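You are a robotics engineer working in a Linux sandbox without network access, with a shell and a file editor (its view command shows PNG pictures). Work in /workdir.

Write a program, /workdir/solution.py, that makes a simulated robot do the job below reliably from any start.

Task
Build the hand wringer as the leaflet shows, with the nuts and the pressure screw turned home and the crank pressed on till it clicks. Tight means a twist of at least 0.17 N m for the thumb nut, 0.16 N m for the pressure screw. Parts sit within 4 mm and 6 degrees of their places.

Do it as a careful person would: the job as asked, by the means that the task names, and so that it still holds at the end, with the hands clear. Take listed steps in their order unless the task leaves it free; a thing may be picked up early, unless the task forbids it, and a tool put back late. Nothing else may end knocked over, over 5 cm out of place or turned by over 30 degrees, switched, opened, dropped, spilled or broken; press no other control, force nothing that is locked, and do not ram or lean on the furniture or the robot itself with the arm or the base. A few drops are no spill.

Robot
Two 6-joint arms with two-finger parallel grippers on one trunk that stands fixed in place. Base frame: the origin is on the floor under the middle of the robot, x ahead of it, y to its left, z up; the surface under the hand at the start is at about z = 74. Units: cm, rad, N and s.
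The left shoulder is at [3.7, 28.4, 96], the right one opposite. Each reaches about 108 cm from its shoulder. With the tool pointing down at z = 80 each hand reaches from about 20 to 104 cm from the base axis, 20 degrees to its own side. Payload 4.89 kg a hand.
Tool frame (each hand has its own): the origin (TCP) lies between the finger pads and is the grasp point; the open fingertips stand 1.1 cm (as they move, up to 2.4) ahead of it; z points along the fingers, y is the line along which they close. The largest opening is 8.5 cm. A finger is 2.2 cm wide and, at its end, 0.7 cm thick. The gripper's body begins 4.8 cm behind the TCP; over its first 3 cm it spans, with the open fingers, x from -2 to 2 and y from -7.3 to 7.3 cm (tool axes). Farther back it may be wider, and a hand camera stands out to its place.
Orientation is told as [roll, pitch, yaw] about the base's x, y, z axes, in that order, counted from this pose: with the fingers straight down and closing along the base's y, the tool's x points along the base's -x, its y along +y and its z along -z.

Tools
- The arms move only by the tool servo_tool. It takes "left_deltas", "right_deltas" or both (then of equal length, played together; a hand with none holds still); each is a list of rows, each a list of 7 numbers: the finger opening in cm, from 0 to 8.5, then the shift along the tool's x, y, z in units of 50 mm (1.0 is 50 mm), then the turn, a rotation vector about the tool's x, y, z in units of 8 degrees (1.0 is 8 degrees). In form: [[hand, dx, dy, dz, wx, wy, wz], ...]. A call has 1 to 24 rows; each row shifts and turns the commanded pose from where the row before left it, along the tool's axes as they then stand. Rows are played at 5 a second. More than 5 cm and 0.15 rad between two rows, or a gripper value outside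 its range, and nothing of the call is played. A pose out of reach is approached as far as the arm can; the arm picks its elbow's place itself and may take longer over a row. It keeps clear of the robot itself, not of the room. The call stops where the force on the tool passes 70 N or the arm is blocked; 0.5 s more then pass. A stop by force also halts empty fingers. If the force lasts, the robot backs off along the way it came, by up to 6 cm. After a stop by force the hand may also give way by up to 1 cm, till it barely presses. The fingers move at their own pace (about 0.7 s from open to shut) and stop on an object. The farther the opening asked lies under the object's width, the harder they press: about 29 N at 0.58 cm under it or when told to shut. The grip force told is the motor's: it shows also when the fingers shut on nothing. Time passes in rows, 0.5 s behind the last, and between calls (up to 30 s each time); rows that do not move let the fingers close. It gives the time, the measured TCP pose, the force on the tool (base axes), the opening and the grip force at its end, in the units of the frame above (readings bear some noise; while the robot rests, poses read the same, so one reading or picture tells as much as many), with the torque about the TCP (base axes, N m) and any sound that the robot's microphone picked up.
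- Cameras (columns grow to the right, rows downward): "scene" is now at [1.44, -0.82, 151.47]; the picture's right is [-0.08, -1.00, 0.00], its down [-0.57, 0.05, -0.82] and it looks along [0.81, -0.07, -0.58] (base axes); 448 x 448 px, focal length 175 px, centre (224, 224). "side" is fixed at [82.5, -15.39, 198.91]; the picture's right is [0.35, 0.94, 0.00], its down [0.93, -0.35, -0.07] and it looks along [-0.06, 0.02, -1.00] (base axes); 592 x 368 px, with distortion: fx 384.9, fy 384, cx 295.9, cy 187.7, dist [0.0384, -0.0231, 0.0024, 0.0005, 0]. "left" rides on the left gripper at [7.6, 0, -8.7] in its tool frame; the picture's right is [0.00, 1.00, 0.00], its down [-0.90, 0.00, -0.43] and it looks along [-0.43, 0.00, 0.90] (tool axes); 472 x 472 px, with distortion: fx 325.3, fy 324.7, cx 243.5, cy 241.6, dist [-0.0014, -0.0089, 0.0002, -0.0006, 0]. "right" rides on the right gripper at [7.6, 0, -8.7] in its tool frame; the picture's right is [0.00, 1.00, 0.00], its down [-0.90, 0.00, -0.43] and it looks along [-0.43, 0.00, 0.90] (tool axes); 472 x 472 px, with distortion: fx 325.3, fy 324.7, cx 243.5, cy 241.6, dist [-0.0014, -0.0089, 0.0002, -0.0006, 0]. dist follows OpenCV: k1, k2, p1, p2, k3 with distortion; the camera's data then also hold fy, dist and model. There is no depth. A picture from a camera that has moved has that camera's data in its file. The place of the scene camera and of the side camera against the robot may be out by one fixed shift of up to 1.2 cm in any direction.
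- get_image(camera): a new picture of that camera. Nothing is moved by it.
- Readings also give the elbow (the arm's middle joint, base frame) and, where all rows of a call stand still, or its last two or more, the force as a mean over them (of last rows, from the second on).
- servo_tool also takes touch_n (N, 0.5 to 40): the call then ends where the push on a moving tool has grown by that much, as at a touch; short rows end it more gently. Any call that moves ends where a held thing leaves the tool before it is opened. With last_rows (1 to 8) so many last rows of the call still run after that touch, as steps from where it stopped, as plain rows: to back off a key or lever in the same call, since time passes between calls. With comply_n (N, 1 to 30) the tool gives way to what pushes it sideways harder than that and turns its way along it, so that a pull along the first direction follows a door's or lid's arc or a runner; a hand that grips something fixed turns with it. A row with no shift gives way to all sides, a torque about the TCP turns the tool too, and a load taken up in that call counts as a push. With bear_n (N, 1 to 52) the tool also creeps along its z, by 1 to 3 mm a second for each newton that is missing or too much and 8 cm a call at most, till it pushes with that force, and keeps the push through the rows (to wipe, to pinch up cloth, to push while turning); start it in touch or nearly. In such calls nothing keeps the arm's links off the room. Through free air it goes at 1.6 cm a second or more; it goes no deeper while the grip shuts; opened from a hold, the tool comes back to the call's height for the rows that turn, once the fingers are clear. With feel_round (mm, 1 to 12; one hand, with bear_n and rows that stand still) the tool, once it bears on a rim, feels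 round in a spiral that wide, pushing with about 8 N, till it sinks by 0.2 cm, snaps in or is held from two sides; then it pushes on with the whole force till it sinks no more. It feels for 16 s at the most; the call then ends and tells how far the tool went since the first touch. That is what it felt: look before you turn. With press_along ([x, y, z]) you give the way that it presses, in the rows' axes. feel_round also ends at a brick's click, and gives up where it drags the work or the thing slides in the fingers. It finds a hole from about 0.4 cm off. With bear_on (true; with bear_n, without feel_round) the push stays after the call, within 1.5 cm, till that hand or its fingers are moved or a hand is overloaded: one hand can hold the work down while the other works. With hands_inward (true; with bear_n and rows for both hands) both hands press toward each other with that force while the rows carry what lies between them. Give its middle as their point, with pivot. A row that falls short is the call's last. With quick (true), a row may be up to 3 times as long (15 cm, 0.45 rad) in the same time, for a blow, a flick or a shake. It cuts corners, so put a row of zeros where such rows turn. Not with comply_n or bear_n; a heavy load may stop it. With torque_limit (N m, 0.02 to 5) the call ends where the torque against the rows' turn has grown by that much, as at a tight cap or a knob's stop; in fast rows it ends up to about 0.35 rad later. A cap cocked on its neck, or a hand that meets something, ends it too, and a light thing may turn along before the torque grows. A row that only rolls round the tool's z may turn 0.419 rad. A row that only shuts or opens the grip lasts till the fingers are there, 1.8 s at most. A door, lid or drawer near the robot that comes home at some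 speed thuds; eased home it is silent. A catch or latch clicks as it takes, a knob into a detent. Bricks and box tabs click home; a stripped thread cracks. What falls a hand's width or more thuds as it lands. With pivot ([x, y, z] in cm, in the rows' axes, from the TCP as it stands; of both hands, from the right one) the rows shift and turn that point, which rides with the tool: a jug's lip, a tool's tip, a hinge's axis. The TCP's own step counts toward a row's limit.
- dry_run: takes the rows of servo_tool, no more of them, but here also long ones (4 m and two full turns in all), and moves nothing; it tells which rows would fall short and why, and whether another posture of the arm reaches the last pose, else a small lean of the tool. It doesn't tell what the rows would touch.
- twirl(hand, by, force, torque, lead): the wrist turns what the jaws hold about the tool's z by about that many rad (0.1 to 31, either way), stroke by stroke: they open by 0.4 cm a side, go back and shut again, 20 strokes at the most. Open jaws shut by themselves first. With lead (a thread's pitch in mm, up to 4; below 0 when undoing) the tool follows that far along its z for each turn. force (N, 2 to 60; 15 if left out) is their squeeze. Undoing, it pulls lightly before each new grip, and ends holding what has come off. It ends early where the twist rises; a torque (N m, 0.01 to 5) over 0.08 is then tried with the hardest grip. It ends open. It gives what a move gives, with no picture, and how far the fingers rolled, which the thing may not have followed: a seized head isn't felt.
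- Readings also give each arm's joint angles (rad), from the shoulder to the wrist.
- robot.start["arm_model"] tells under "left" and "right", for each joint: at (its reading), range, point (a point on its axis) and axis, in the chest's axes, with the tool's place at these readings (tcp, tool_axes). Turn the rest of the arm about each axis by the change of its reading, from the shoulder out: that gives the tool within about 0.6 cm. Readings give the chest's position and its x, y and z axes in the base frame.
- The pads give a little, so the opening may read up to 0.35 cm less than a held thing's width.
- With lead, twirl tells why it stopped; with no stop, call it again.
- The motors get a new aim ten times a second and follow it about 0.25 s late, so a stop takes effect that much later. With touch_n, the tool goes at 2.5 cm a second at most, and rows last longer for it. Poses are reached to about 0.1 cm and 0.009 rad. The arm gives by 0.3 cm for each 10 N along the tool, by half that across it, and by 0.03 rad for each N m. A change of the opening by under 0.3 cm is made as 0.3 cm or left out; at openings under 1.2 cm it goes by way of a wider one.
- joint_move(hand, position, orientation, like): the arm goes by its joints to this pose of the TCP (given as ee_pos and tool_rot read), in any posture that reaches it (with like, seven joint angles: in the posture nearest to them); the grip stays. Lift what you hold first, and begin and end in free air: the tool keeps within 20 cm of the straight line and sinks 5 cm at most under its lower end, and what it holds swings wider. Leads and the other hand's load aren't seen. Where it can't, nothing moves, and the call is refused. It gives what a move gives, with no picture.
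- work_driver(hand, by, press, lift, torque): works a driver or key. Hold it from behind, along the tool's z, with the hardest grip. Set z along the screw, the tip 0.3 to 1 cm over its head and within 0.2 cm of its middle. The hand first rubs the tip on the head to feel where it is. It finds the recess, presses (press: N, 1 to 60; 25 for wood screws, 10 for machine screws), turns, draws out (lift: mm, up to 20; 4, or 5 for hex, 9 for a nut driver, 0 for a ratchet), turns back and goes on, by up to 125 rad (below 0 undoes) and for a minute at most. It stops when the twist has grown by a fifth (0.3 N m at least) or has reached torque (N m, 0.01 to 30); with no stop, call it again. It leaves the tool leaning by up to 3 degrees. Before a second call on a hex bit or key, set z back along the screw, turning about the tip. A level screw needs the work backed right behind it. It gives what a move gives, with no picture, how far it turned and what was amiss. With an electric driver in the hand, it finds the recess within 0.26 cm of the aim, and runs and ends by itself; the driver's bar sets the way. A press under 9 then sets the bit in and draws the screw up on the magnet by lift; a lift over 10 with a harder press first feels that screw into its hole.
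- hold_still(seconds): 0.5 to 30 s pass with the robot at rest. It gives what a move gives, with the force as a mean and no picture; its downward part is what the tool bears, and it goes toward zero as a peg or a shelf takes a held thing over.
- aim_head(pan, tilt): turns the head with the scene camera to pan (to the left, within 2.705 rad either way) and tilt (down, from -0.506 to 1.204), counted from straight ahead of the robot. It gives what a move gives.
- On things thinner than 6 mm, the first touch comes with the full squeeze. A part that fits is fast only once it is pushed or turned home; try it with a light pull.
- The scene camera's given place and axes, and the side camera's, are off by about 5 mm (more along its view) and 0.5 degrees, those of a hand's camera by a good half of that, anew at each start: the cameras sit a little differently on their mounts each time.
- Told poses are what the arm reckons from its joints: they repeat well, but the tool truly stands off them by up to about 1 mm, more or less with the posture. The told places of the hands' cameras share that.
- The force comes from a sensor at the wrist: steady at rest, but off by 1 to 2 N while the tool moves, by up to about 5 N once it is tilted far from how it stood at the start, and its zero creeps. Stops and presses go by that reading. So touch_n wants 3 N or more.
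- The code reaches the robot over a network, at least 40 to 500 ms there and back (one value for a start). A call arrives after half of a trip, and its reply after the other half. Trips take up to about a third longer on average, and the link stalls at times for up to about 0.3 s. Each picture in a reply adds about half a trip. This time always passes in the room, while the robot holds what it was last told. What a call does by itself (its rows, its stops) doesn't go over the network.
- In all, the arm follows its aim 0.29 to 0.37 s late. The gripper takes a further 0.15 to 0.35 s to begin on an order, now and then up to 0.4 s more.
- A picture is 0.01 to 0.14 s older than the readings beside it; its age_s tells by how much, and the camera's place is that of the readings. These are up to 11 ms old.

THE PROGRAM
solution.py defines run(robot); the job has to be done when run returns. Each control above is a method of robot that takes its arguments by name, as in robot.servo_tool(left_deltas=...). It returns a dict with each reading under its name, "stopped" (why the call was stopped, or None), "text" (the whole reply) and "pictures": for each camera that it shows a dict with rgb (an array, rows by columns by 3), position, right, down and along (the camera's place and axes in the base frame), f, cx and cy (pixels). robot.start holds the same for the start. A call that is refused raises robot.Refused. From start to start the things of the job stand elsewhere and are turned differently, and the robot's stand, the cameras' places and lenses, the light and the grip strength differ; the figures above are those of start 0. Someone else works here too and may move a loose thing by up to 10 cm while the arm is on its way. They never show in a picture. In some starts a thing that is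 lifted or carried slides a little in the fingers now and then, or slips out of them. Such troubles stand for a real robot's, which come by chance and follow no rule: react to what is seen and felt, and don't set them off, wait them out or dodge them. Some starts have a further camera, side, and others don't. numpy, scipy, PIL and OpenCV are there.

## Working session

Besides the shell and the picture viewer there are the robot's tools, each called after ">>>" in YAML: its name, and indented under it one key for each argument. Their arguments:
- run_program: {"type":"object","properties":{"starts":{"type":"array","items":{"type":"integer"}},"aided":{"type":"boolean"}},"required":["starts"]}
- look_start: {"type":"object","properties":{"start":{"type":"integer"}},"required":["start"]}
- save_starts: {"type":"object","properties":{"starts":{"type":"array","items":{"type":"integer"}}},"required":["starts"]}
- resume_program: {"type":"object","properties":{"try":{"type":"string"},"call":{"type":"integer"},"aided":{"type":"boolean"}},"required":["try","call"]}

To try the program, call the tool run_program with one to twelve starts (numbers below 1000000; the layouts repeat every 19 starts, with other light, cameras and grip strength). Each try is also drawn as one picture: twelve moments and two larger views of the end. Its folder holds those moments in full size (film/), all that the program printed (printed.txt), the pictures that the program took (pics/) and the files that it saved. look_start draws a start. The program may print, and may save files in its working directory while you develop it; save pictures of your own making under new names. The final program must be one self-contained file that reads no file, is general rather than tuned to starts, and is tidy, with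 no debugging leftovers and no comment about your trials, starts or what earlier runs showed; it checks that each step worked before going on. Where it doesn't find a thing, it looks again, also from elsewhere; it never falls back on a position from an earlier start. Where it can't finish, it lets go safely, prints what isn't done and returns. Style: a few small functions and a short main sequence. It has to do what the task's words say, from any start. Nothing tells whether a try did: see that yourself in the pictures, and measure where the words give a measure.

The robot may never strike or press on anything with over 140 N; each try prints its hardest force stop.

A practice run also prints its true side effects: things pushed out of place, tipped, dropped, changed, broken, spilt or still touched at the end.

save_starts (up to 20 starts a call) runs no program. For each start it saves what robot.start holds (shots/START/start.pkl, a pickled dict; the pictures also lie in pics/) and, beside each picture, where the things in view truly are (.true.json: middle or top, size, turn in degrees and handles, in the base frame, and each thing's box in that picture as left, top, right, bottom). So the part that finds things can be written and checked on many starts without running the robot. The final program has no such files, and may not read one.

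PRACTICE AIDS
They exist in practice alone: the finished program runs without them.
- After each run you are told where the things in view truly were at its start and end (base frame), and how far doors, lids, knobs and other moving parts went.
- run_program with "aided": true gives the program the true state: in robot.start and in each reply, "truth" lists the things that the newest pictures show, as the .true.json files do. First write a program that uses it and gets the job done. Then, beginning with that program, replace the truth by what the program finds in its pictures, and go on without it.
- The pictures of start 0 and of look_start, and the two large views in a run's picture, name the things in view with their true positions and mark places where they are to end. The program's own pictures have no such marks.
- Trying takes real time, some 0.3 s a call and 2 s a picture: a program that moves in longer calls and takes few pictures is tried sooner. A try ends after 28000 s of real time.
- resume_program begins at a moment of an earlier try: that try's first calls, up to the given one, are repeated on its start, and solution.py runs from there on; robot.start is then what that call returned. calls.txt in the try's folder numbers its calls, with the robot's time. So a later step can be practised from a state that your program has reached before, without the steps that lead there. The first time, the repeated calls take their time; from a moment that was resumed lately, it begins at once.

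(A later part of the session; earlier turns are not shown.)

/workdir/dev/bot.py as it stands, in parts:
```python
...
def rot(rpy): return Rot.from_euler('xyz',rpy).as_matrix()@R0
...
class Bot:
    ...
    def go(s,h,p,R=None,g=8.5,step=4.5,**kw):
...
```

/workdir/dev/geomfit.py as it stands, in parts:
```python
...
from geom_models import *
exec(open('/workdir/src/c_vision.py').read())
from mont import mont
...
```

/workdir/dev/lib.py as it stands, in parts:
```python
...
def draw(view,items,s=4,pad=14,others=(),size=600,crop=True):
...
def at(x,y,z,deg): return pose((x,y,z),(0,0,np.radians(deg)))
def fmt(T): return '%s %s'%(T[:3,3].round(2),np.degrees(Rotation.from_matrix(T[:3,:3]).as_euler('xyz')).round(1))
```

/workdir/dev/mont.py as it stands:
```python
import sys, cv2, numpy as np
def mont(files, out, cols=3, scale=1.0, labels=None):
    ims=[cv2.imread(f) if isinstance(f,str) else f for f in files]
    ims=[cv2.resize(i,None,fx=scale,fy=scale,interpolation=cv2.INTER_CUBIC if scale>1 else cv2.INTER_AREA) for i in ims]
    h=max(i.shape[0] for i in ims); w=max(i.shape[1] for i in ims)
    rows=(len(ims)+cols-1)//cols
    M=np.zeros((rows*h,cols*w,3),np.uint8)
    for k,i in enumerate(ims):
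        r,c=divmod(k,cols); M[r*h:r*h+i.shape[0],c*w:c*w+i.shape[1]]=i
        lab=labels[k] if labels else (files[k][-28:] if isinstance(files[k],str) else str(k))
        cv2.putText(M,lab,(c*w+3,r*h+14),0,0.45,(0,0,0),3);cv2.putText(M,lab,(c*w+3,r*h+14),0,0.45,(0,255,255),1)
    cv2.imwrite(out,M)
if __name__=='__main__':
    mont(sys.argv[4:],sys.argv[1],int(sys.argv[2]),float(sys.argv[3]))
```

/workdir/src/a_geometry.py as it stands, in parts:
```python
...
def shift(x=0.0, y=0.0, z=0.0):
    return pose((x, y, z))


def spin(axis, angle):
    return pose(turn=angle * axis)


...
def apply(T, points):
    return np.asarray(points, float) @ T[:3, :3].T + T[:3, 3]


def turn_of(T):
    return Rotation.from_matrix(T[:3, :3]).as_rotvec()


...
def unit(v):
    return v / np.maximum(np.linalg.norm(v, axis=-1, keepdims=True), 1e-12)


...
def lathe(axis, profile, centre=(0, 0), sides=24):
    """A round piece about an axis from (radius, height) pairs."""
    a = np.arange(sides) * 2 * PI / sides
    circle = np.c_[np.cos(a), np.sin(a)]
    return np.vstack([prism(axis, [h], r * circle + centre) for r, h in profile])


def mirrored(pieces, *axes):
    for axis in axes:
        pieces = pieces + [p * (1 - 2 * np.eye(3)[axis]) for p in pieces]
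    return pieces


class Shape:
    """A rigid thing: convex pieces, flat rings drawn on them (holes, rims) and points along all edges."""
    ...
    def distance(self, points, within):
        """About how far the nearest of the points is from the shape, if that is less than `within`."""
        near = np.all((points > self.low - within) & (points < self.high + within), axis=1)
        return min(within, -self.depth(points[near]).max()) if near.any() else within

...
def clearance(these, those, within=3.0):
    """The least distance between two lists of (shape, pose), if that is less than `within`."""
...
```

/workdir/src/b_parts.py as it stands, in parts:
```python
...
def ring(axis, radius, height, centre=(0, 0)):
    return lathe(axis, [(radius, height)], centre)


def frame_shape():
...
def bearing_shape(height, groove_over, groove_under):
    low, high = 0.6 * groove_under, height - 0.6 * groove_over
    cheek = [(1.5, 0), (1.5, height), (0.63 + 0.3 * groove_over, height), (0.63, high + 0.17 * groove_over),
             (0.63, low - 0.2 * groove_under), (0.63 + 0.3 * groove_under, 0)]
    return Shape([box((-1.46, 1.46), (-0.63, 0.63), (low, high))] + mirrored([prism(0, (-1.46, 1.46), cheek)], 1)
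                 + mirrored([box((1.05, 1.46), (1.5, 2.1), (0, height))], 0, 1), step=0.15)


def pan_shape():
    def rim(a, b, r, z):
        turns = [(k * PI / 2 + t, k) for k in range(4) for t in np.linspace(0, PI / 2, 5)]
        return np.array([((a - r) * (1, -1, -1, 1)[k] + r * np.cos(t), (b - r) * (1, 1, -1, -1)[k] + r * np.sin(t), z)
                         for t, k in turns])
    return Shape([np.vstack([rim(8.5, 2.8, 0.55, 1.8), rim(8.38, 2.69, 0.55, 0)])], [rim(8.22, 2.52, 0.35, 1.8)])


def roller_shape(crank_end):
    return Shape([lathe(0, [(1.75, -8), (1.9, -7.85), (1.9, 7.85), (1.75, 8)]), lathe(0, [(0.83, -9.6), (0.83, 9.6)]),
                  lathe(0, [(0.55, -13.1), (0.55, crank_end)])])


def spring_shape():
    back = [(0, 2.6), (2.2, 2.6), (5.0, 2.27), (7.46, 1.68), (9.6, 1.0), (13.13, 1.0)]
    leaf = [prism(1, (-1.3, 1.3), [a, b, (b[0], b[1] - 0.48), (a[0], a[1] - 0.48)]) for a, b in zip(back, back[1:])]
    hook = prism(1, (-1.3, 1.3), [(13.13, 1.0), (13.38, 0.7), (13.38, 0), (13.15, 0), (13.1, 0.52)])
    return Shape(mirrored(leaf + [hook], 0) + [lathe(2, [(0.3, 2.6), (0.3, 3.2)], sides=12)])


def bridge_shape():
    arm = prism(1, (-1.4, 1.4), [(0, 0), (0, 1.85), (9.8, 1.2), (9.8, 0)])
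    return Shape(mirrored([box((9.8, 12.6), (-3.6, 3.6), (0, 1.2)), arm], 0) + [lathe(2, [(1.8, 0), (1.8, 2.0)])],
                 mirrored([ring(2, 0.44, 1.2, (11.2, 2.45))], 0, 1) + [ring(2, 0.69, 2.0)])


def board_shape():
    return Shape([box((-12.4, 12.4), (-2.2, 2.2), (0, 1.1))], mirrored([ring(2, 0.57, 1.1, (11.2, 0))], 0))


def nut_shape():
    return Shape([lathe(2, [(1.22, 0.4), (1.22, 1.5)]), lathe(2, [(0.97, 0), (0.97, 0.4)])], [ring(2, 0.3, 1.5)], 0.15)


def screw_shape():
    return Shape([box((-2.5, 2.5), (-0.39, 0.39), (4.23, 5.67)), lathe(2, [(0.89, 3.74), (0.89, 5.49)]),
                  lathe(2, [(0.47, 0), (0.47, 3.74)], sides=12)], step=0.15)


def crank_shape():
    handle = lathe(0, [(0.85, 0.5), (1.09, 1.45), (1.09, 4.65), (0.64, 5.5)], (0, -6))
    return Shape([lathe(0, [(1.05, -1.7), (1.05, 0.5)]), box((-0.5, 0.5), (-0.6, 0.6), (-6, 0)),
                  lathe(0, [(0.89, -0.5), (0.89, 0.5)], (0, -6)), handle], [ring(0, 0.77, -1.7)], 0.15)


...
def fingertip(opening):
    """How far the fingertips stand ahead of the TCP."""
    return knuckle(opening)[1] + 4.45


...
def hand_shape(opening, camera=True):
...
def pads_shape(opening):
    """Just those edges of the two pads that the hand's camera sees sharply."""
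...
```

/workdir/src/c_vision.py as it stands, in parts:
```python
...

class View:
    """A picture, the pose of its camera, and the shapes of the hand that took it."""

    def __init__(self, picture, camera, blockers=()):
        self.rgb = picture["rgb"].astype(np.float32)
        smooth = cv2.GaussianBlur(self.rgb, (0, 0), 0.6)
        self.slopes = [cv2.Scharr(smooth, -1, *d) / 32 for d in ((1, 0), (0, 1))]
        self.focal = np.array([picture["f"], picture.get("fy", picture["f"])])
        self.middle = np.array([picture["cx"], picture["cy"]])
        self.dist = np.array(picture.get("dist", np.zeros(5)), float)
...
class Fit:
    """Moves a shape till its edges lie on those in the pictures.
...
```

View /workdir/dev/tmp/a.png

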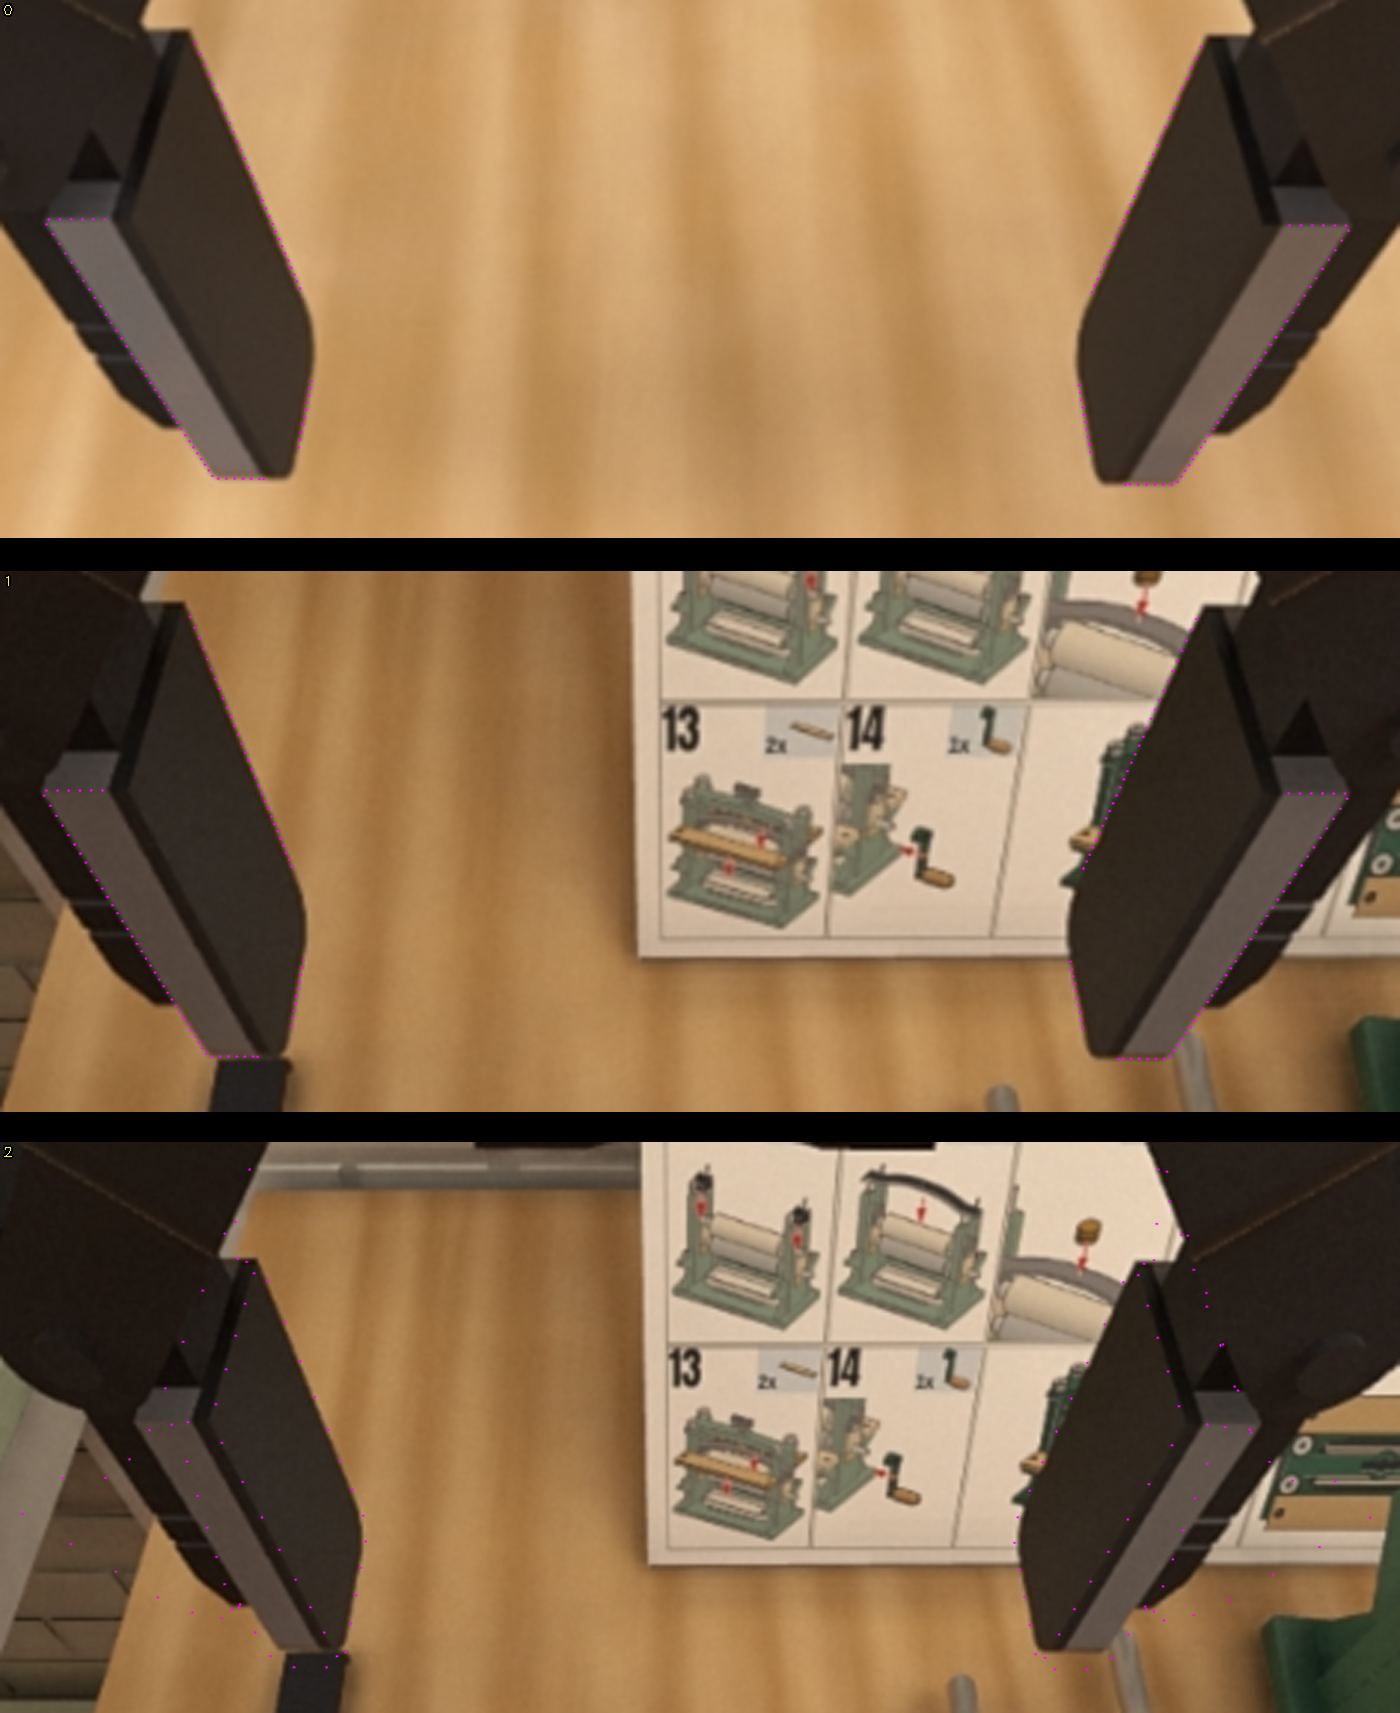

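```bash
cd /workdir && cat > src/d_arms.py <<'E'


# ---------------------------------------------------------------- the arms

DOWN = spin(Y, PI)
FULL_STRETCH, FULL_ROLL = 80.3, 2.95


class Trouble(Exception):
    """A step didn't go as it should."""


def raised(T, height):
    return shift(z=height) @ T


def between(A, B, share):
    T = A @ pose(turn=share * turn_of(inv(A) @ B))
    T[:3, 3] += share * (B[:3, 3] - A[:3, 3])
    return T


def line(A, B, step=3.5, swing=0.13):
    """The poses on the straight way from A to B, without A."""
    length, angle = gap(A, B)
    count = int(max(1, np.ceil(length / step), np.ceil(angle / swing)))
    return [between(A, B, k / count) for k in range(1, count + 1)]


class Posture:
    """How an arm stands when its tool is at a pose: `stretch` (shoulder to wrist), `roll` and `joints`."""

    def __init__(self, side, T):
        self.base, wrist = np.array([6.0, 42.0 * side, 96.0]), apply(T, -24.2 * Z)
        out = wrist - self.base
        self.radius = np.hypot(*out[:2])
        self.pan = np.arctan2(out[1], out[0]) + side * np.arcsin(min(1.0, 13.4 / self.radius))
        across = np.array([-np.sin(self.pan), np.cos(self.pan), 0])
        axis = unit(np.cross(T[:3, 2], across))
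        inner = wrist - 10 * axis
        outer = inner + 13.4 * side * across
        self.stretch = np.linalg.norm(outer - self.base)
        self.roll = np.arctan2(T[:3, 1] @ axis, -T[:3, 0] @ axis)
        bend = np.arccos(np.clip((39.2 ** 2 + self.stretch ** 2 - 42.5 ** 2) / (78.4 * self.stretch), -1, 1))
        forearm = apply(spin(across, bend), unit(self.base - outer))
        self.joints = np.array([wrist, (wrist + inner) / 2, inner, (inner + outer) / 2, outer,
                                *(outer + k * forearm for k in (8, 16, 24))])
        self.sound = (self.stretch < FULL_STRETCH and self.radius > 28 and abs(self.roll) < FULL_ROLL
                      and abs(T[:3, 2] @ across) < 0.9)


class Hand:
    """One arm with its gripper and camera. `aim` is the pose last commanded."""

    def __init__(self, bench, name):
        self.bench, self.robot, self.name, self.side = bench, bench.robot, name, 1 if name == "left" else -1
        self.reply, self.opening, self.held, self.hold = self.robot.start, 8.5, None, None
        self.aim = self.pose
        self.told_mount = inv(self.pose) @ camera_pose(self.reply["pictures"][name])
        self.mount = self.told_mount

    def reading(self, what):
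        return np.array(self.reply[f"{self.name}_{what}"])

    @property
    def pose(self):
        T = shift(*self.reading("ee_pos"))
        T[:3, :3] = Rotation.from_euler("xyz", self.reading("tool_rot")).as_matrix()
        return T @ DOWN

    def rows(self, poses, openings):
        moves = [inv(A) @ B for A, B in zip([self.aim, *poses], poses)]
        return [[float(v) for v in (opening, *move[:3, 3] / 5, *np.degrees(turn_of(move)) / 8)]
                for move, opening in zip(moves, openings)]

    def play(self, poses, opening=None, **options):
        """Sends the tool through the poses. Gives the reason if it was stopped on the way."""
        openings = np.broadcast_to(self.opening if opening is None else opening, len(poses))
        for k in range(0, len(poses), 24):
            rows = self.rows(poses[k:k + 24], openings[k:k + 24])
            self.reply = self.robot.servo_tool(**{self.name + "_deltas": rows}, **options)
            self.aim, self.opening = poses[k + len(rows) - 1], rows[-1][0]
            if self.reply["stopped"] or "bear_n" in options:
                self.aim = self.pose
            log(self, len(rows), options)  # dev
            if self.reply["stopped"]:
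                return self.reply["stopped"]
        return None

    def rest(self):
        """Lets the arm settle in free air, and takes up any offset between the aim and the tool."""
        self.reply = self.robot.hold_still(seconds=0.5)
        length, angle = gap(self.aim, self.pose)
        if length > 0.2 or angle > 0.008:
            self.aim = self.pose

    def move(self, goal, step=3.5, **options):
        return self.play(line(self.aim, goal, step), **options)

    def grip(self, opening):
        """Sets the fingers and gives the opening that they reach."""
        self.play([self.aim] * 3, float(np.clip(opening, 0, 8.5)))
        return float(self.reading("opening"))

    def look(self):
        """Takes a picture. The view also carries the pose of the tool at that moment."""
        self.rest()
        picture = self.robot.get_image(camera=self.name)["pictures"][self.name]
        tool = camera_pose(picture) @ inv(self.told_mount)
        view = View(picture, tool @ self.mount, [(hand_shape(round(float(self.reading("opening")), 1), False), tool)])
        view.tool, view.opening = tool, float(self.reading("opening"))
        log_view(self, view)  # dev
        return view

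    def calibrate(self):
        """Finds how the camera truly sits on the hand, from the finger pads at three openings."""
        sights = []
        for opening in 2.5, 5.5, 8.5:
            self.grip(opening)
            view = self.look()
            view.pose, view.blockers = self.mount, []
            sights.append((view, pads_shape(view.opening)))
        fit = Fit(sights, np.eye(4), self.mount, [0.25, 0.25, 0.4, 0.005, 0.005, 0.005], tries=5)
        note("calibrate", self.name, fit.step.round(4), round(fit.score, 2))  # dev
        if fit.score > 0.55:
            self.mount = inv(fit.pose) @ self.mount
        return fit.score > 0.55

    def room(self, T, opening, load, obstacles, within=3.0):
        """The clearance of the arm, the hand and its load at a pose; below zero where the arm can't go."""
        posture = Posture(self.side, T)
        if not posture.sound:
            return -9.0
        body = [(hand_shape(round(opening, 1)), T)] + [(shape, T @ hold) for shape, hold in load]
        for shape, place in obstacles:
            within = shape.distance(apply(inv(place), posture.joints), within + 6) - 6
        return min(clearance(body, obstacles, within), posture.joints[:, 2].min() - 6 - self.bench.table)

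    def within_reach(self, T):
        """The pose, drawn toward the shoulder as far as the arm needs."""
        for _ in range(30):
            posture = Posture(self.side, T)
            if posture.stretch < FULL_STRETCH - 0.5:
                break
            T = shift(*unit((posture.base - T[:3, 3]) * (1, 1, 0))) @ T
        return T

    def sweep(self, A, B):
        """Like a line, but the wrist rolls the way round that its joint allows."""
        first, last = Posture(self.side, A).roll, Posture(self.side, B).roll
        level_a, level_b = A @ spin(Z, -first), B @ spin(Z, -last)
        length, angle = gap(level_a, level_b)
        count = int(max(1, np.ceil(length / 3.5), np.ceil((angle + abs(last - first)) / 0.135)))
        return [between(level_a, level_b, s) @ spin(Z, first + s * (last - first))
                for s in np.arange(1, count + 1) / count]

    def route(self, goal, opening):
        """A clear way to the goal that stays as low as it can, or None."""
        load = [(self.held.shape, self.hold)] if self.held else []
        obstacles = self.bench.obstacles(self.held)
        width = float(self.reading("opening")) if self.held else opening
        ends = [(T, self.room(T, width, load, obstacles)) for T in (self.aim, goal)]

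        def clear(T):
            need = min([2.0] + [room - 0.25 + 0.15 * gap(T, end)[0] for end, room in ends])
            return self.room(T, width, load, obstacles) > max(need, -0.5)

        top = max(self.aim[2, 3], goal[2, 3])
        for height in [0.0, *np.arange(top, self.bench.table + 50, 4)]:
            stops = [self.within_reach(raised(T, height - T[2, 3])) if height > T[2, 3] else T for T in (self.aim, goal)]
            legs = [self.sweep(A, B) for A, B in zip([self.aim, *stops], [*stops, goal]) if sum(gap(A, B)) > 1e-4]
            if all(clear(T) for leg in legs for T in leg):
                return [T for leg in legs for T in leg + leg[-1:]] or [goal]
        return None

    def travel(self, goal, opening=None):
        """Goes to a pose in free air, round all that is known to stand in the way."""
        opening = self.opening if opening is None else opening
        way = self.route(goal, opening)
        if way is None:
            raise Trouble(f"the {self.name} hand finds no clear way")
        stopped = self.play(way, opening)
        if stopped or gap(self.pose, goal)[0] > 1.0:
            self.aim = self.pose
            raise Trouble(f"the {self.name} hand was held up on its way ({stopped})")
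E
python3 - <<'E'
s=open('/workdir/src/c_vision.py').read()
s=s.replace('''class View:
''','''def camera_pose(picture):
    T = shift(*picture["position"])
    T[:3, :3] = Rotation.from_matrix(np.array([picture[k] for k in ("right", "down", "along")]).T).as_matrix()
    return T


class View:
''',1)
open('/workdir/src/c_vision.py','w').write(s)
E
cat >> dev/lib.py <<'E'
LOG=None
def note(*a):
    global LOG
    if LOG is None: LOG=open('log.txt' if 'runs' in os.getcwd() else os.devnull,'a')
    print(*a,file=LOG,flush=True)
def log(hand,n,options):
    r=hand.reply;e=hand.pose[:3,3]-hand.aim[:3,3]
    note('  %6.1f %s %d rows %s at %s err %s F %s T %s open %.2f/%.2f grip %.0f %s %s'%(r['time_s'],hand.name[0],n,options or '',hand.pose[:3,3].round(2),e.round(2),hand.reading('wrist_force'),hand.reading('torque'),hand.reading('opening'),hand.opening,hand.reading('grasp_force'),r['stopped'] or '',
       {k:v for k,v in r.items() if k not in ('text','pictures','truth','stopped','time_s','arm_model') and not k.startswith(('left_','right_','chest','head'))} or ''))
VIEWS=[0]
def log_view(hand,view):
    VIEWS[0]+=1;view.number=VIEWS[0]
    os.makedirs('views',exist_ok=True)
    pickle.dump(dict(rgb=view.rgb.astype(np.uint8),f=view.focal[0],fy=view.focal[1],cx=view.middle[0],cy=view.middle[1],dist=view.dist,pose=view.pose,tool=view.tool,opening=view.opening,hand=hand.name,mount=hand.mount),open('views/%03d.pk'%view.number,'wb'))
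    note('  view',view.number,hand.name,'tool-vs-reading',(inv(hand.pose)@view.tool)[:3,3].round(3),turn_of(inv(hand.pose)@view.tool).round(4))
def load_view(path):
    d=pickle.load(open(path,'rb'));v=View(d,d['pose'],[(hand_shape(round(d['opening'],1),False),d['tool'])]);v.tool,v.opening,v.hand,v.number=d['tool'],d['opening'],d['hand'],int(path[-6:-3]);return v
def show(name,view,items,**kw):
    os.makedirs('over',exist_ok=True);cv2.imwrite('over/%03d_%s.jpg'%(view.number,name),draw(view,items,**kw))
E
cat > dev/t6.py <<'E'
from lib import *
from bot import rot
for n in (0,5,6):
  s=pickle.load(open(f'/workdir/shots/{n}/start.pkl','rb'))
  for h,sd in (('left',1),('right',-1)):
    T=np.eye(4);T[:3,3]=s[h+'_ee_pos'];T[:3,:3]=rot(s[h+'_tool_rot'])
    p=Posture(sd,T);print(h,round(p.pan,3),round(p.roll,3),round(p.stretch,1),s[h+'_joint angles'],s[h+'_elbow'],(p.joints[4]+(p.joints[5]-p.joints[4])/8*39.2).round(1), round(Posture(sd,T@spin(Z,.5)).roll,3))
import pickle
for n in range(19):
    t={}
    for f in glob.glob(f'/workdir/shots/{n}/pics/*.true.json'):
        for o in json.load(open(f))['things']: t[(o['name'],*o['centre'][:2])]=o['yaw']
    print(n,'; '.join('%s %.0f %.0f%s'%(''.join(w[:2] for w in k[0].split()),k[1],k[2],' @%d'%y if k[0][:3] in('wri','dri','lea','fee') or 'bridge' in k[0] else '') for k,y in sorted(t.items(),reverse=True)))
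E
cd dev && python3 t6.py
```

```text
left -0.167 -0.165 53.4 [0.168, 0.005, 0.0, 1.719, 1.724, 1.571, 0.166] [6.11, 41.3, 138.48] [  6.3  42.  138.5] 0.335
right -0.177 -0.177 59.7 [-0.176, 0.325, 0.0, 1.503, 1.829, 1.571, -0.178] [19.5, -43.69, 136.32] [ 19.4 -44.4 136.3] 0.323
left -0.323 -0.323 57.4 [0.323, 0.18, 0.0, 1.587, 1.766, 1.571, 0.323] [13.01, 38.92, 137.81] [ 13.2  39.6 137.8] 0.177
right -0.113 -0.113 59.5 [-0.113, 0.106, 0.0, 1.513, 1.62, 1.571, -0.113] [10.6, -41.79, 138.29] [ 10.5 -42.5 138.3] 0.387
left -0.358 -0.358 60.7 [0.358, 0.206, 0.0, 1.47, 1.676, 1.571, 0.358] [13.9, 38.29, 137.59] [ 14.1  39.  137.6] 0.142
right -0.077 -0.079 45.9 [-0.077, -0.091, 0.0, 1.95, 1.859, 1.573, -0.079] [2.22, -40.99, 138.32] [  2.2 -41.7 138.3] 0.421
0 wrfr 88 -12 @-91; toro 79 15; tobr 77 26 @-4; tobe 72 -24; tobe 69 -31; thnu 68 -5; thcu 62 -35; mibe 62 2; mibe 61 -6; lesp 84 41 @171; febo 82 -61 @173; febo 78 -49 @-1; drro 81 8 @92; drpa 71 -42 @5; brbe 73 -7; brbe 66 -24
1 wrfr 69 2 @-88; toro 58 29; tobr 57 39 @1; tobe 43 -12; tobe 42 4; thnu 40 14; thcu 83 -36; mibe 50 -10; mibe 50 9; lesp 60 54 @139; febo 64 -49 @4; febo 57 -37 @-1; drro 59 22 @90; drpa 49 -29 @6; brbe 46 15; brbe 44 -19
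2 wrfr 71 -19 @-88; toro 64 8; tobr 62 18 @-2; tobe 50 -47; tobe 48 -9; thnu 54 -10; thcu 82 -42; mibe 59 -47; mibe 46 0; lesp 63 30 @10; febo 69 -67 @-23; febo 65 -55 @-179; drro 66 1 @97; drpa 95 -47 @95; brbe 52 -18; brbe 46 -17
3 wrfr 83 -18 @-84; toro 73 10; tobr 74 19 @-1; tobe 68 -29; tobe 57 -38; thnu 60 -10; thcu 91 -40; mibe 67 -13; mibe 60 -17; lesp 72 36 @13; febo 84 -68 @-158; febo 73 -56 @0; drro 75 2 @90; drpa 66 -46 @-10; brbe 57 2; brbe 56 9
4 wrfr 83 -18 @-98; toro 69 9; tobr 77 18 @2; tobe 67 -23; tobe 56 -33; thnu 77 25; thcu 66 -31; mibe 65 -7; mibe 58 -25; lesp 77 36 @165; febo 74 -72 @48; febo 71 -54 @2; drro 70 2 @91; drpa 62 -46 @-177; brbe 60 -18; brbe 57 -5
5 wrfr 67 -9 @-91; toro 58 18; tobr 57 28 @2; tobe 48 -3; tobe 48 -32; thnu 42 3; thcu 39 -26; mibe 56 -29; mibe 50 -26; lesp 53 42 @-169; febo 58 -46 @0; febo 55 -56 @175; drro 59 11 @90; drpa 49 -38 @2; brbe 51 -13; brbe 48 4
6 wrfr 78 -24 @178; toro 60 9; tobr 58 18 @0; tobe 59 -21; tobe 53 -35; thnu 42 -30; thcu 50 -17; mibe 56 -9; mibe 43 -12; lesp 64 30 @7; febo 56 -70 @-44; febo 55 -55 @1; drro 61 2 @90; drpa 52 -47 @3; brbe 52 -29; brbe 42 3
7 wrfr 74 2 @-88; toro 66 29; tobr 70 38 @-1; tobe 54 3; tobe 48 -14; thnu 46 20; thcu 49 -3; mibe 49 8; mibe 47 -8; lesp 67 53 @146; febo 61 -37 @3; febo 59 -51 @174; drro 67 22 @88; drpa 56 -27 @2; brbe 60 -8; brbe 55 -18
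8 wrfr 72 -22 @-177; toro 58 10; tobr 57 19 @6; tobe 56 -36; tobe 53 -13; thnu 48 -11; thcu 81 -57; mibe 46 -25; mibe 40 -10; lesp 60 33 @-7; febo 70 -68 @-159; febo 58 -56 @180; drro 59 2 @91; drpa 46 -39 @115; brbe 66 -4; brbe 50 -4
9 wrfr 69 2 @-88; toro 63 30; tobr 64 39 @0; tobe 78 -19; tobe 47 5; thnu 52 -9; thcu 57 5; mibe 56 12; mibe 54 -16; lesp 57 55 @-146; febo 75 -46 @-19; febo 63 -36 @0; drro 64 23 @94; drpa 53 -25 @-170; brbe 50 -3; brbe 45 30
10 wrfr 89 -6 @-90; toro 80 20; tobr 72 32 @1; tobe 66 -10; tobe 63 -27; thnu 76 -7; thcu 69 -5; mibe 70 -30; mibe 63 6; lesp 82 41 @-2; febo 81 -56 @-1; febo 78 -46 @0; drro 81 13 @90; drpa 70 -38 @-4; brbe 77 -27; brbe 75 2
11 wrfr 71 -13 @-89; toro 63 13; tobr 64 22 @1; tobe 48 -25; tobe 46 -12; thnu 46 -3; thcu 57 -36; mibe 59 -24; mibe 52 -15; lesp 64 41 @25; febo 70 -69 @16; febo 60 -56 @180; drro 64 6 @88; drpa 58 -47 @-170; brbe 58 -8; brbe 56 -17
12 wrfr 83 -18 @-93; toro 71 9; tobr 70 21 @5; tobe 61 -18; tobe 60 -34; thnu 55 -14; thcu 79 -49; mibe 68 -39; mibe 60 -5; lesp 80 32 @-167; febo 81 -67 @-18; febo 76 -55 @0; drro 73 2 @96; drpa 65 -48 @-1; brbe 68 -15; brbe 67 -32
13 wrfr 78 -18 @-89; toro 71 10; tobr 71 19 @-180; tobe 65 -16; tobe 56 -28; thnu 62 -11; thcu 73 -46; mibe 65 -24; mibe 50 -28; lesp 73 36 @146; febo 86 -55 @1; febo 60 -67 @109; drro 72 2 @88; drpa 59 -49 @-3; brbe 56 -11; brbe 54 -20
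14 wrfr 87 -7 @-85; toro 79 19; tobr 76 28 @0; tobe 74 -2; tobe 69 -14; thnu 63 -11; thcu 70 -8; mibe 65 -3; mibe 63 -31; lesp 76 38 @-13; febo 93 -63 @139; febo 77 -47 @3; drro 80 12 @90; drpa 70 -39 @7; brbe 74 6; brbe 70 -29
15 wrfr 84 -15 @-93; toro 77 13; tobr 74 23 @-4; tobe 70 -35; tobe 56 11; thnu 67 -3; thcu 58 -11; mibe 69 -10; mibe 60 -33; lesp 75 35 @167; febo 105 -41 @110; febo 70 -55 @3; drro 78 6 @93; drpa 64 -44 @162; brbe 58 -26; brbe 58 2
16 wrfr 80 -14 @-90; toro 70 14; tobr 68 23 @0; tobe 66 -11; tobe 57 -58; thnu 60 -17; thcu 76 -43; mibe 56 -9; mibe 55 -0; lesp 75 34 @-12; febo 72 -70 @154; febo 66 -50 @1; drro 72 7 @94; drpa 60 -40 @6; brbe 62 -31; brbe 62 -1
17 wrfr 81 -4 @-90; toro 73 24; tobr 73 33 @-1; tobe 67 -19; tobe 60 -4; thnu 62 11; thcu 67 -26; mibe 67 -1; mibe 57 -11; lesp 73 50 @165; febo 76 -50 @173; febo 70 -40 @3; drro 74 17 @90; drpa 67 -32 @-3; brbe 71 41; brbe 68 -9
18 wrfr 68 2 @-96; toro 59 29; tobr 54 42 @-13; tobe 52 6; tobe 48 -17; thnu 41 21; thcu 56 -2; mibe 45 -5; mibe 41 9; lesp 62 57 @2; febo 62 -52 @90; febo 58 -36 @0; drro 60 22 @89; drpa 50 -28 @-1; brbe 47 16; brbe 42 2
```

```bash
cd /workdir
cat >> src/b_parts.py <<'E'


class Kind:
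    """A kind of part. It looks the same `turns` times in a full turn about z.

    Each of `grips` is (x, y, z, yaw, width): the pads close on x, y along a line that is turned by yaw from the
    part's y, with the fingertips down to z.
    """

    def __init__(self, name, shape, count, turns, grips=()):
        self.name, self.shape, self.count, self.turns, self.grips = name, shape, count, turns, grips


def along_x(places, z, width):
    return [(x, 0, z, 0, width) for x in places]


def all_round(z, width):
    return [(0, 0, z, k * PI / 6, width) for k in range(6)]


FRAME = Kind("frame", frame_shape(), 1, 2)
PAN = Kind("drip pan", pan_shape(), 1, 2, along_x((0, -2, 2), 0.85, 5.55))
BRONZE = Kind("bronze bearing", bearing_shape(1.8, True, False), 2, 2, [(0, 0, 0.4, PI / 2, 2.92)])
MIDDLE = Kind("middle bearing", bearing_shape(3.8, True, True), 2, 2, [(0, 0, 2.0, PI / 2, 2.92)])
TOP = Kind("top bearing", bearing_shape(2.2, False, True), 2, 2, [(0, 0, 0.6, PI / 2, 2.92)])
DRIVE_ROLLER = Kind("drive roller", roller_shape(15.6), 1, 1, along_x((0.3, -0.7, 1.3), -1.1, 3.8))
TOP_ROLLER = Kind("top roller", roller_shape(13.1), 1, 2, along_x((0, -1, 1), -1.1, 3.8))
SPRING = Kind("leaf spring", spring_shape(), 1, 2, along_x((0,), 1.2, 2.6))
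CUP = Kind("thrust cup", Shape([lathe(2, [(1.19, 0), (1.19, 1.38)])], step=0.15), 1, 12, all_round(0.25, 2.38))
BRIDGE = Kind("bridge", bridge_shape(), 1, 2, along_x((0,), 0.3, 3.6))
NUT = Kind("thumb nut", nut_shape(), 4, 12, all_round(0.3, 2.44))
SCREW = Kind("pressure screw", screw_shape(), 1, 2)
BOARD = Kind("feed board", board_shape(), 2, 2, along_x((0, -3, 3), 0.15, 4.4))
CRANK = Kind("crank", crank_shape(), 1, 1)
PUCK = Kind("screw stand", Shape([lathe(2, [(2.4, 0), (2.4, 2.38)])], [ring(2, 0.61, 2.38)]), 1, 12)
E
cat > src/f_handling.py <<'E'


# ---------------------------------------------------------------- picking up and putting down

class Thing:
    """A part on the bench. Once it is fitted, `seat` is its pose in the frame's axes."""

    def __init__(self, kind, T):
        self.kind, self.shape, self.pose, self.seat = kind, kind.shape, T, None


class Bench:
    """What is known of the table and the things on it."""

    def __init__(self, robot):
        self.robot, self.table, self.things, self.fixtures, self.frame = robot, 74.0, [], [], None
        self.hands = [Hand(self, "left"), Hand(self, "right")]

    def place_of(self, thing):
        return thing.pose if thing.seat is None else self.frame.pose @ thing.seat

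    def obstacles(self, *but):
        return self.fixtures + [(t.shape, self.place_of(t)) for t in self.things if t not in but]


class Grip:
    """One way to hold a part: `tool` is the pose of the tool in the part's axes."""

    def __init__(self, hand, spec, flip, lean):
        x, y, z, yaw, self.width = spec
        height = z + 0.8 * np.cos(lean) + 1.1 * abs(np.sin(lean))
        self.hand, self.lean, self.wide = hand, lean, min(8.5, self.width + 1.4)
        self.tool = (pose((x, y, height), (yaw + flip) * Z) @ spin(Y, lean) @ DOWN
                     @ shift(z=0.8 - fingertip(self.width)))


LEANS = (0, 0.2, -0.2, 0.4, -0.4, 0.6, -0.6, 0.8)


def strain(hand, T):
    """How awkward a pose is for the arm."""
    posture = Posture(hand.side, T)
    if not posture.sound:
        return np.inf
    return max(0, posture.stretch - 74) / 6 + max(0, abs(posture.roll) - 1.7) + 0.05 * abs(posture.roll)


def can_pass(hand, poses, opening, obstacles, need):
    return all(hand.room(T, opening, [], obstacles, need + 0.1) > need
               and apply(T, hand_shape(round(opening, 1)).corners)[:, 2].min() > hand.bench.table for T in poses)


def plan_carry(bench, thing, goals, entry):
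    """The handiest grip that takes the thing up where it lies and down `entry` cm to one of the goals."""
    options = []
    for hand, (rank, spec), flip, lean in itertools.product(bench.hands, enumerate(thing.kind.grips), (0, PI), LEANS):
        grip = Grip(hand, spec, flip, lean)
        take = thing.pose @ grip.tool
        cost = 2 * abs(lean) + 0.1 * np.hypot(*spec[:2]) + strain(hand, take) + strain(hand, raised(take, 6))
        for goal in goals if cost < np.inf else ():
            put = goal @ grip.tool
            options.append((cost + strain(hand, put) + strain(hand, raised(put, entry)), grip, goal))
    options = sorted((o for o in options if o[0] < np.inf), key=lambda o: o[0])
    around, others = bench.obstacles(), bench.obstacles(thing)

    @functools.lru_cache(maxsize=None)
    def takes(grip, need):
        take = thing.pose @ grip.tool
        return can_pass(grip.hand, [take, raised(take, 2), raised(take, 5)], grip.wide, around, need)

    for need in 0.3, 0.05:
        for _, grip, goal in options:
            put = goal @ grip.tool
            if takes(grip, need) and can_pass(grip.hand, [raised(put, h) for h in np.linspace(0, entry, 5)],
                                              grip.width + 0.6, others, need):
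                return grip, goal
    return None


ON_TABLE = np.array([0.3, 0.3, 0.03, 0.002, 0.002, 0.06])
IN_HAND = np.array([0.2, 0.04, 0.2, 0.01, 0.04, 0.015])


def sight(bench, thing, view, spread):
    """Fits a thing that should be near its last known pose."""
    T = bench.place_of(thing)
    spread = np.array(spread) * np.r_[[1] * 5, min(1, 4 / thing.shape.radius)]
    fit = Fit([(view, thing.shape)], T, shift(*T[:3, 3]), spread, bench.obstacles(thing))
    note("sight", thing.kind.name, fit.step.round(3), round(fit.score, 2), round(fit.evidence), fmt(fit.pose))  # dev
    show(thing.kind.name, view, [(thing.shape, fit.pose)], others=view.blockers)  # dev
    return fit


def sight_held(hand, view):
    """Finds how the held thing now sits between the fingers."""
    pads = view.tool @ shift(z=fingertip(view.opening) - 0.8)
    fit = Fit([(view, hand.held.shape)], view.tool @ hand.hold, pads, IN_HAND)
    note("held", hand.held.kind.name, fit.step.round(3), round(fit.score, 2), round(fit.evidence))  # dev
    show("held", view, [(hand.held.shape, fit.pose)])  # dev
    if fit.score > 0.3:
        hand.hold = inv(view.tool) @ fit.pose
    hand.held.pose = view.tool @ hand.hold
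    return fit


def approach(hand, goal):
    """Goes to a pose nearby and corrects what the arm falls short by."""
    hand.move(goal, 1.5)
    for _ in range(2):
        hand.rest()
        length, angle = gap(hand.pose, goal)
        if length < 0.05 and angle < 0.003:
            break
        hand.move(goal @ inv(hand.pose) @ hand.aim)


def pick(bench, thing, grip):
    hand = grip.hand
    hand.travel(hand.within_reach(raised(thing.pose @ grip.tool, 5 + 0.5 * thing.shape.radius)), 8.5)
    thing.pose = sight(bench, thing, hand.look(), ON_TABLE).pose
    take = thing.pose @ grip.tool
    hand.play(line(hand.aim, raised(take, 3), 2), grip.wide)
    if hand.move(take, 0.5, touch_n=6):
        raise Trouble(f"the fingers touched something on the way to the {thing.kind.name}")
    opening = hand.grip(grip.width - 1.0)
    if abs(opening - grip.width + 0.15) > 0.45:
        raise Trouble(f"the fingers missed the {thing.kind.name}")
    hand.held, hand.hold = thing, inv(hand.pose) @ thing.pose
    hand.move(raised(hand.aim, 4), 1.0)


def let_go(hand, rise, extra=0.7):
    thing, hand.held = hand.held, None
    thing.pose = hand.pose @ hand.hold
    hand.grip(hand.reading("opening") + extra)
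    hand.move(raised(hand.aim, rise), 1.5)


def hover(bench, hand, seat, height):
    """Holds the part over its seat and looks at both. Gives the tool's pose with the part in the seat."""
    hand.travel(raised(bench.frame.pose @ seat @ inv(hand.hold), height))
    view = hand.look()
    sight_held(hand, view)
    frame = sight(bench, bench.frame, view, [0.12, 0.12, 0.08, 0.002, 0.002, 0.015])
    return frame.pose @ seat @ inv(hand.hold)
E
mkdir -p dev/exp && cat > dev/exp/common.py <<'E'
exec(open('/workdir/dev/lib.py').read())
import traceback
def cradle_at(T): return (Shape([box((-7,7),(-6.3,6.3),(0,0.8))]+mirrored([box((5,6.4),(-6.3,6.3),(0,2.6))],0),step=0.5),T)
def start1(bench):
    L=[(FRAME,68.55,2.4,0,-88.3),(PAN,48.76,-28.84,0,5.9),(BRONZE,43.43,-18.86,0,-105.4),(BRONZE,46.48,15.31,0,-82.8),(TOP,43.28,-11.91,0,-108.6),(TOP,42.19,4.14,0,-88.8),
       (MIDDLE,50.35,-10.49,0,-164.6),(MIDDLE,49.49,9.36,0,-81.2),(BOARD,56.86,-36.69,0,-.6),(BOARD,64,-49,0,4),(CUP,83.38,-35.7,0,0),(PUCK,72.21,-27.96,0,0),(NUT,55.43,2.59,0,0),(NUT,39.71,14.53,0,0),
       (DRIVE_ROLLER,57.8,22,2.67,0),(TOP_ROLLER,57.8,29.06,2.67,0),(BRIDGE,57.18,38.79,0,.7),(SPRING,59.66,54.55,0,139.3)]
    bench.things=[Thing(k,at(x,y,74+z,d)) for k,x,y,z,d in L]
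    bench.frame=bench.things[0]
    bench.fixtures=[cradle_at(at(57.8,25.5,74,0))]
def save(bench,tag):
    d=dict(things=[(t.kind.name,t.pose,t.seat) for t in bench.things],mounts=[h.mount for h in bench.hands],told=[h.told_mount for h in bench.hands],table=bench.table,fixtures=bench.fixtures and [T for s,T in bench.fixtures],
           hands=[(h.aim,h.opening,bench.things.index(h.held) if h.held else None,h.hold) for h in bench.hands])
    pickle.dump(d,open('state_%s.pk'%tag,'wb'));note('=== saved',tag,'time',max(h.reply['time_s'] for h in bench.hands));print('saved',tag,max(h.reply['time_s'] for h in bench.hands))
def restore(robot,path):
    d=pickle.load(open(path,'rb'));K={k.name:k for k in globals().values() if isinstance(k,Kind)}
    robot.start.setdefault('pictures',{})
    for h in ('left','right'):
        if h not in robot.start['pictures']: robot.start['pictures'][h]=robot.get_image(camera=h)['pictures'][h]
    b=Bench(robot)
    for n,T,s in d['things']:
        b.things.append(Thing(K[n],T));b.things[-1].seat=s
    b.frame=b.things[0];b.table=d['table'];b.fixtures=[cradle_at(T) for T in d['fixtures']]
    for h,m,t,(aim,o,k,hold) in zip(b.hands,d['mounts'],d['told'],d['hands']):
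        h.mount,h.told_mount,h.aim,h.opening,h.hold=m,t,aim,o,hold;h.held=None if k is None else b.things[k]
    return b
def park(hand): hand.travel(pose((42,58*hand.side,110),hand.side*0.3*Z)@DOWN)
def loose(bench,kind): return [t for t in bench.things if t.kind is kind and t.seat is None]
def truth(bench,name):
    note('TRUTH',[ (o['centre'],o['yaw'],o['tilt']) for o in bench.robot.get_image(camera='side')['truth'] if o['name']==name])
def put(bench,kind,seat,drop,entry,k=0):
    t=loose(bench,kind)[k];note('=====',kind.name)
    rel=raised(seat,drop)
    goals=[bench.frame.pose@rel@spin(Z,2*PI*k/kind.turns) for k in range(kind.turns)]
    t0=time.time();grip,goal=plan_carry(bench,t,goals,entry);hand=grip.hand
    note('plan',hand.name,grip.lean,fmt(grip.tool),round(time.time()-t0,2))
    rel=inv(bench.frame.pose)@goal
    for h in bench.hands:
        if h is not hand and h.aim[1,3]*h.side<50: park(h)
    pick(bench,t,grip)
    sight_held(hand,hand.look())
    T=hover(bench,hand,rel,entry+2)
    approach(hand,raised(T,entry))
    s=hand.move(raised(T,0.6),0.4,touch_n=5) or (drop==0 and hand.move(raised(T,-0.3),0.12,touch_n=4))
    note('stop',s,'at',(hand.pose[:3,3]-T[:3,3]).round(2))
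    return t,hand,T,raised(rel,-drop)
def finish(bench,t,hand,seat,rise):
    let_go(hand,rise);t.seat=seat
    hand.move(raised(hand.aim,3),opening=8.5)
    sight(bench,t,hand.look(),[.1,.1,.3,.02,.02,.02])
E
cat > solution.py <<'E'
exec(open('/workdir/dev/exp/common.py').read())
def run(robot):
    b=Bench(robot);start1(b)
    for h in b.hands: h.calibrate()
    try:
        for n,(kind,seat,drop,entry,k) in enumerate([(PAN,shift(z=1.45),0,2,0),(BRONZE,shift(11.2,0,6.9),5.8,7.3,0),(BRONZE,shift(-11.2,0,6.9),5.8,7.3,0),
            (DRIVE_ROLLER,shift(z=8.65),0,14.5,0),(MIDDLE,shift(11.2,0,8.7),2.4,8.9,0),(MIDDLE,shift(-11.2,0,8.7),2.4,8.9,0),(TOP_ROLLER,shift(z=12.45),0,10.5,0),
            (TOP,shift(11.2,0,12.5),0.2,7.3,0),(TOP,shift(-11.2,0,12.5),0.2,7.3,0),(SPRING,shift(z=14.2),0,8,0),(CUP,shift(z=16.8),0,1.5,0),(BRIDGE,shift(z=19.2),0,3.3,0)]):
            t,hand,T,seat=put(b,kind,seat,drop,entry,k)
            finish(b,t,hand,seat,entry)
            save(b,str(n))
    except Exception:
        traceback.print_exc(file=sys.stdout)
E
cd dev && python3 - <<'E'
exec(open('exp/common.py').read())
class R: start=pickle.load(open('/workdir/shots/1/start.pkl','rb'))
b=Bench(R);start1(b)
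for n,(kind,seat,drop,entry,k) in enumerate([(PAN,shift(z=1.45),0,2,0),(BRONZE,shift(11.2,0,6.9),5.8,7.3,0),(BRONZE,shift(-11.2,0,6.9),5.8,7.3,0),
            (DRIVE_ROLLER,shift(z=8.65),0,14.5,0),(MIDDLE,shift(11.2,0,8.7),2.4,8.9,0),(MIDDLE,shift(-11.2,0,8.7),2.4,8.9,0),(TOP_ROLLER,shift(z=12.45),0,10.5,0),
            (TOP,shift(11.2,0,12.5),0.2,7.3,0),(TOP,shift(-11.2,0,12.5),0.2,7.3,0),(SPRING,shift(z=14.2),0,8,0),(CUP,shift(z=16.8),0,1.5,0),(BRIDGE,shift(z=19.2),0,3.3,0)]):
    t=loose(b,kind)[0];t0=time.time()
    p=plan_carry(b,t,[b.frame.pose@raised(seat,drop)@spin(Z,2*PI*k/kind.turns) for k in range(kind.turns)],entry)
    print(kind.name,p and (p[0].hand.name,p[0].lean,fmt(p[0].tool)),round(time.time()-t0,2))
    if p:
        g,goal=p;h=g.hand;t0=time.time();h.held=None
        w=h.route(raised(t.pose@g.tool,7),8.5);h.aim=raised(t.pose@g.tool,4);h.held=t;h.hold=inv(g.tool);h.reply=dict(h.reply);h.reply[h.name+'_opening']=g.width
        w2=h.route(raised(goal@g.tool,entry+2),2);print('   ',w and len(w),w2 and len(w2),round(time.time()-t0,2));h.aim=raised(goal@g.tool,entry+3);h.held=None
    t.seat=seat
E
```

```text
drip pan ('right', 0, '[-0.    0.    2.86] [180.   0. 180.]') 0.09
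    9 None 0.33
bronze bearing ('right', -0.6, '[-0.   -0.89  2.99] [-180.    34.4  -90. ]') 0.09
    31 20 0.15
bronze bearing ('left', -0.6, '[-0.   -0.89  2.99] [-180.    34.4  -90. ]') 0.07
    12 19 0.08
drive roller ('left', 0, '[0.3  0.   1.19] [180.   0. 180.]') 0.07
    13 24 0.11
middle bearing ('left', -0.6, '[-0.   -0.89  4.59] [-180.    34.4  -90. ]') 0.09
    10 27 0.09
middle bearing ('left', -0.6, '[-0.   -0.89  4.59] [-180.    34.4  -90. ]') 0.07
    15 18 0.06
top roller ('left', 0, '[-0.    0.    1.19] [180.   0. 180.]') 0.04
    14 24 0.09
top bearing ('right', 0, '[-0.   -0.    2.98] [-180.    0.  -90.]') 0.2
    10 20 0.08
top bearing ('left', 0, '[-0.   -0.    2.98] [-180.    0.  -90.]') 0.19
    16 20 0.09
leaf spring ('left', 0, '[ 0.  -0.   3.6] [180.   0.  -0.]') 0.05
    23 24 0.1
thrust cup ('right', 0, '[-0.    0.    2.67] [180.   0. 180.]') 1.6
    16 23 0.1
bridge ('left', 0, '[-0.    0.    2.62] [180.   0. 180.]') 0.05
    20 20 0.09
```

```bash
cd /workdir/dev && python3 - <<'E'
exec(open('exp/common.py').read())
class R: start=pickle.load(open('/workdir/shots/1/start.pkl','rb'))
b=Bench(R);start1(b)
F=[(FRAME.shape,np.eye(4))]
for kind,z in ((BRONZE,6.9),(MIDDLE,8.7),(TOP,12.5)):
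  for lean in (0,.2,-.2,.4,-.4,.6,-.6,.8,-.8,1,-1):
    g=Grip(b.hands[0],kind.grips[0],0,lean)
    for cam in (True,False):
      for d in np.arange(9,-.1,-.1):
        if clearance([(hand_shape(3.5,cam),shift(11.2,0,z+d)@g.tool)],F)<0.2: break
      print(kind.name if cam else '',lean,round(d+.1,1),end=' ' if cam else '\n')
E
```

```text
bronze bearing 0 6.0  0 6.0
bronze bearing 0.2 6.2  0.2 6.2
bronze bearing -0.2 6.2  -0.2 6.2
bronze bearing 0.4 6.1  0.4 6.1
bronze bearing -0.4 6.1  -0.4 6.1
bronze bearing 0.6 5.7  0.6 5.7
bronze bearing -0.6 5.7  -0.6 5.7
bronze bearing 0.8 3.0  0.8 0.1
bronze bearing -0.8 0.1  -0.8 0.1
bronze bearing 1 0.7  1 0.1
bronze bearing -1 0.1  -1 0.1
middle bearing 0 2.6  0 2.6
middle bearing 0.2 2.8  0.2 2.8
middle bearing -0.2 2.8  -0.2 2.8
middle bearing 0.4 2.7  0.4 2.7
middle bearing -0.4 2.7  -0.4 2.7
middle bearing 0.6 2.3  0.6 2.3
middle bearing -0.6 2.3  -0.6 2.3
middle bearing 0.8 0.1  0.8 0.1
middle bearing -0.8 0.1  -0.8 0.1
middle bearing 1 0.1  1 0.1
middle bearing -1 0.1  -1 0.1
top bearing 0 0.2  0 0.2
top bearing 0.2 0.4  0.2 0.4
top bearing -0.2 0.4  -0.2 0.4
top bearing 0.4 0.3  0.4 0.3
top bearing -0.4 0.3  -0.4 0.3
top bearing 0.6 0.1  0.6 0.1
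top bearing -0.6 0.1  -0.6 0.1
top bearing 0.8 0.1  0.8 0.1
top bearing -0.8 0.1  -0.8 0.1
top bearing 1 0.1  1 0.1
top bearing -1 0.1  -1 0.1
```

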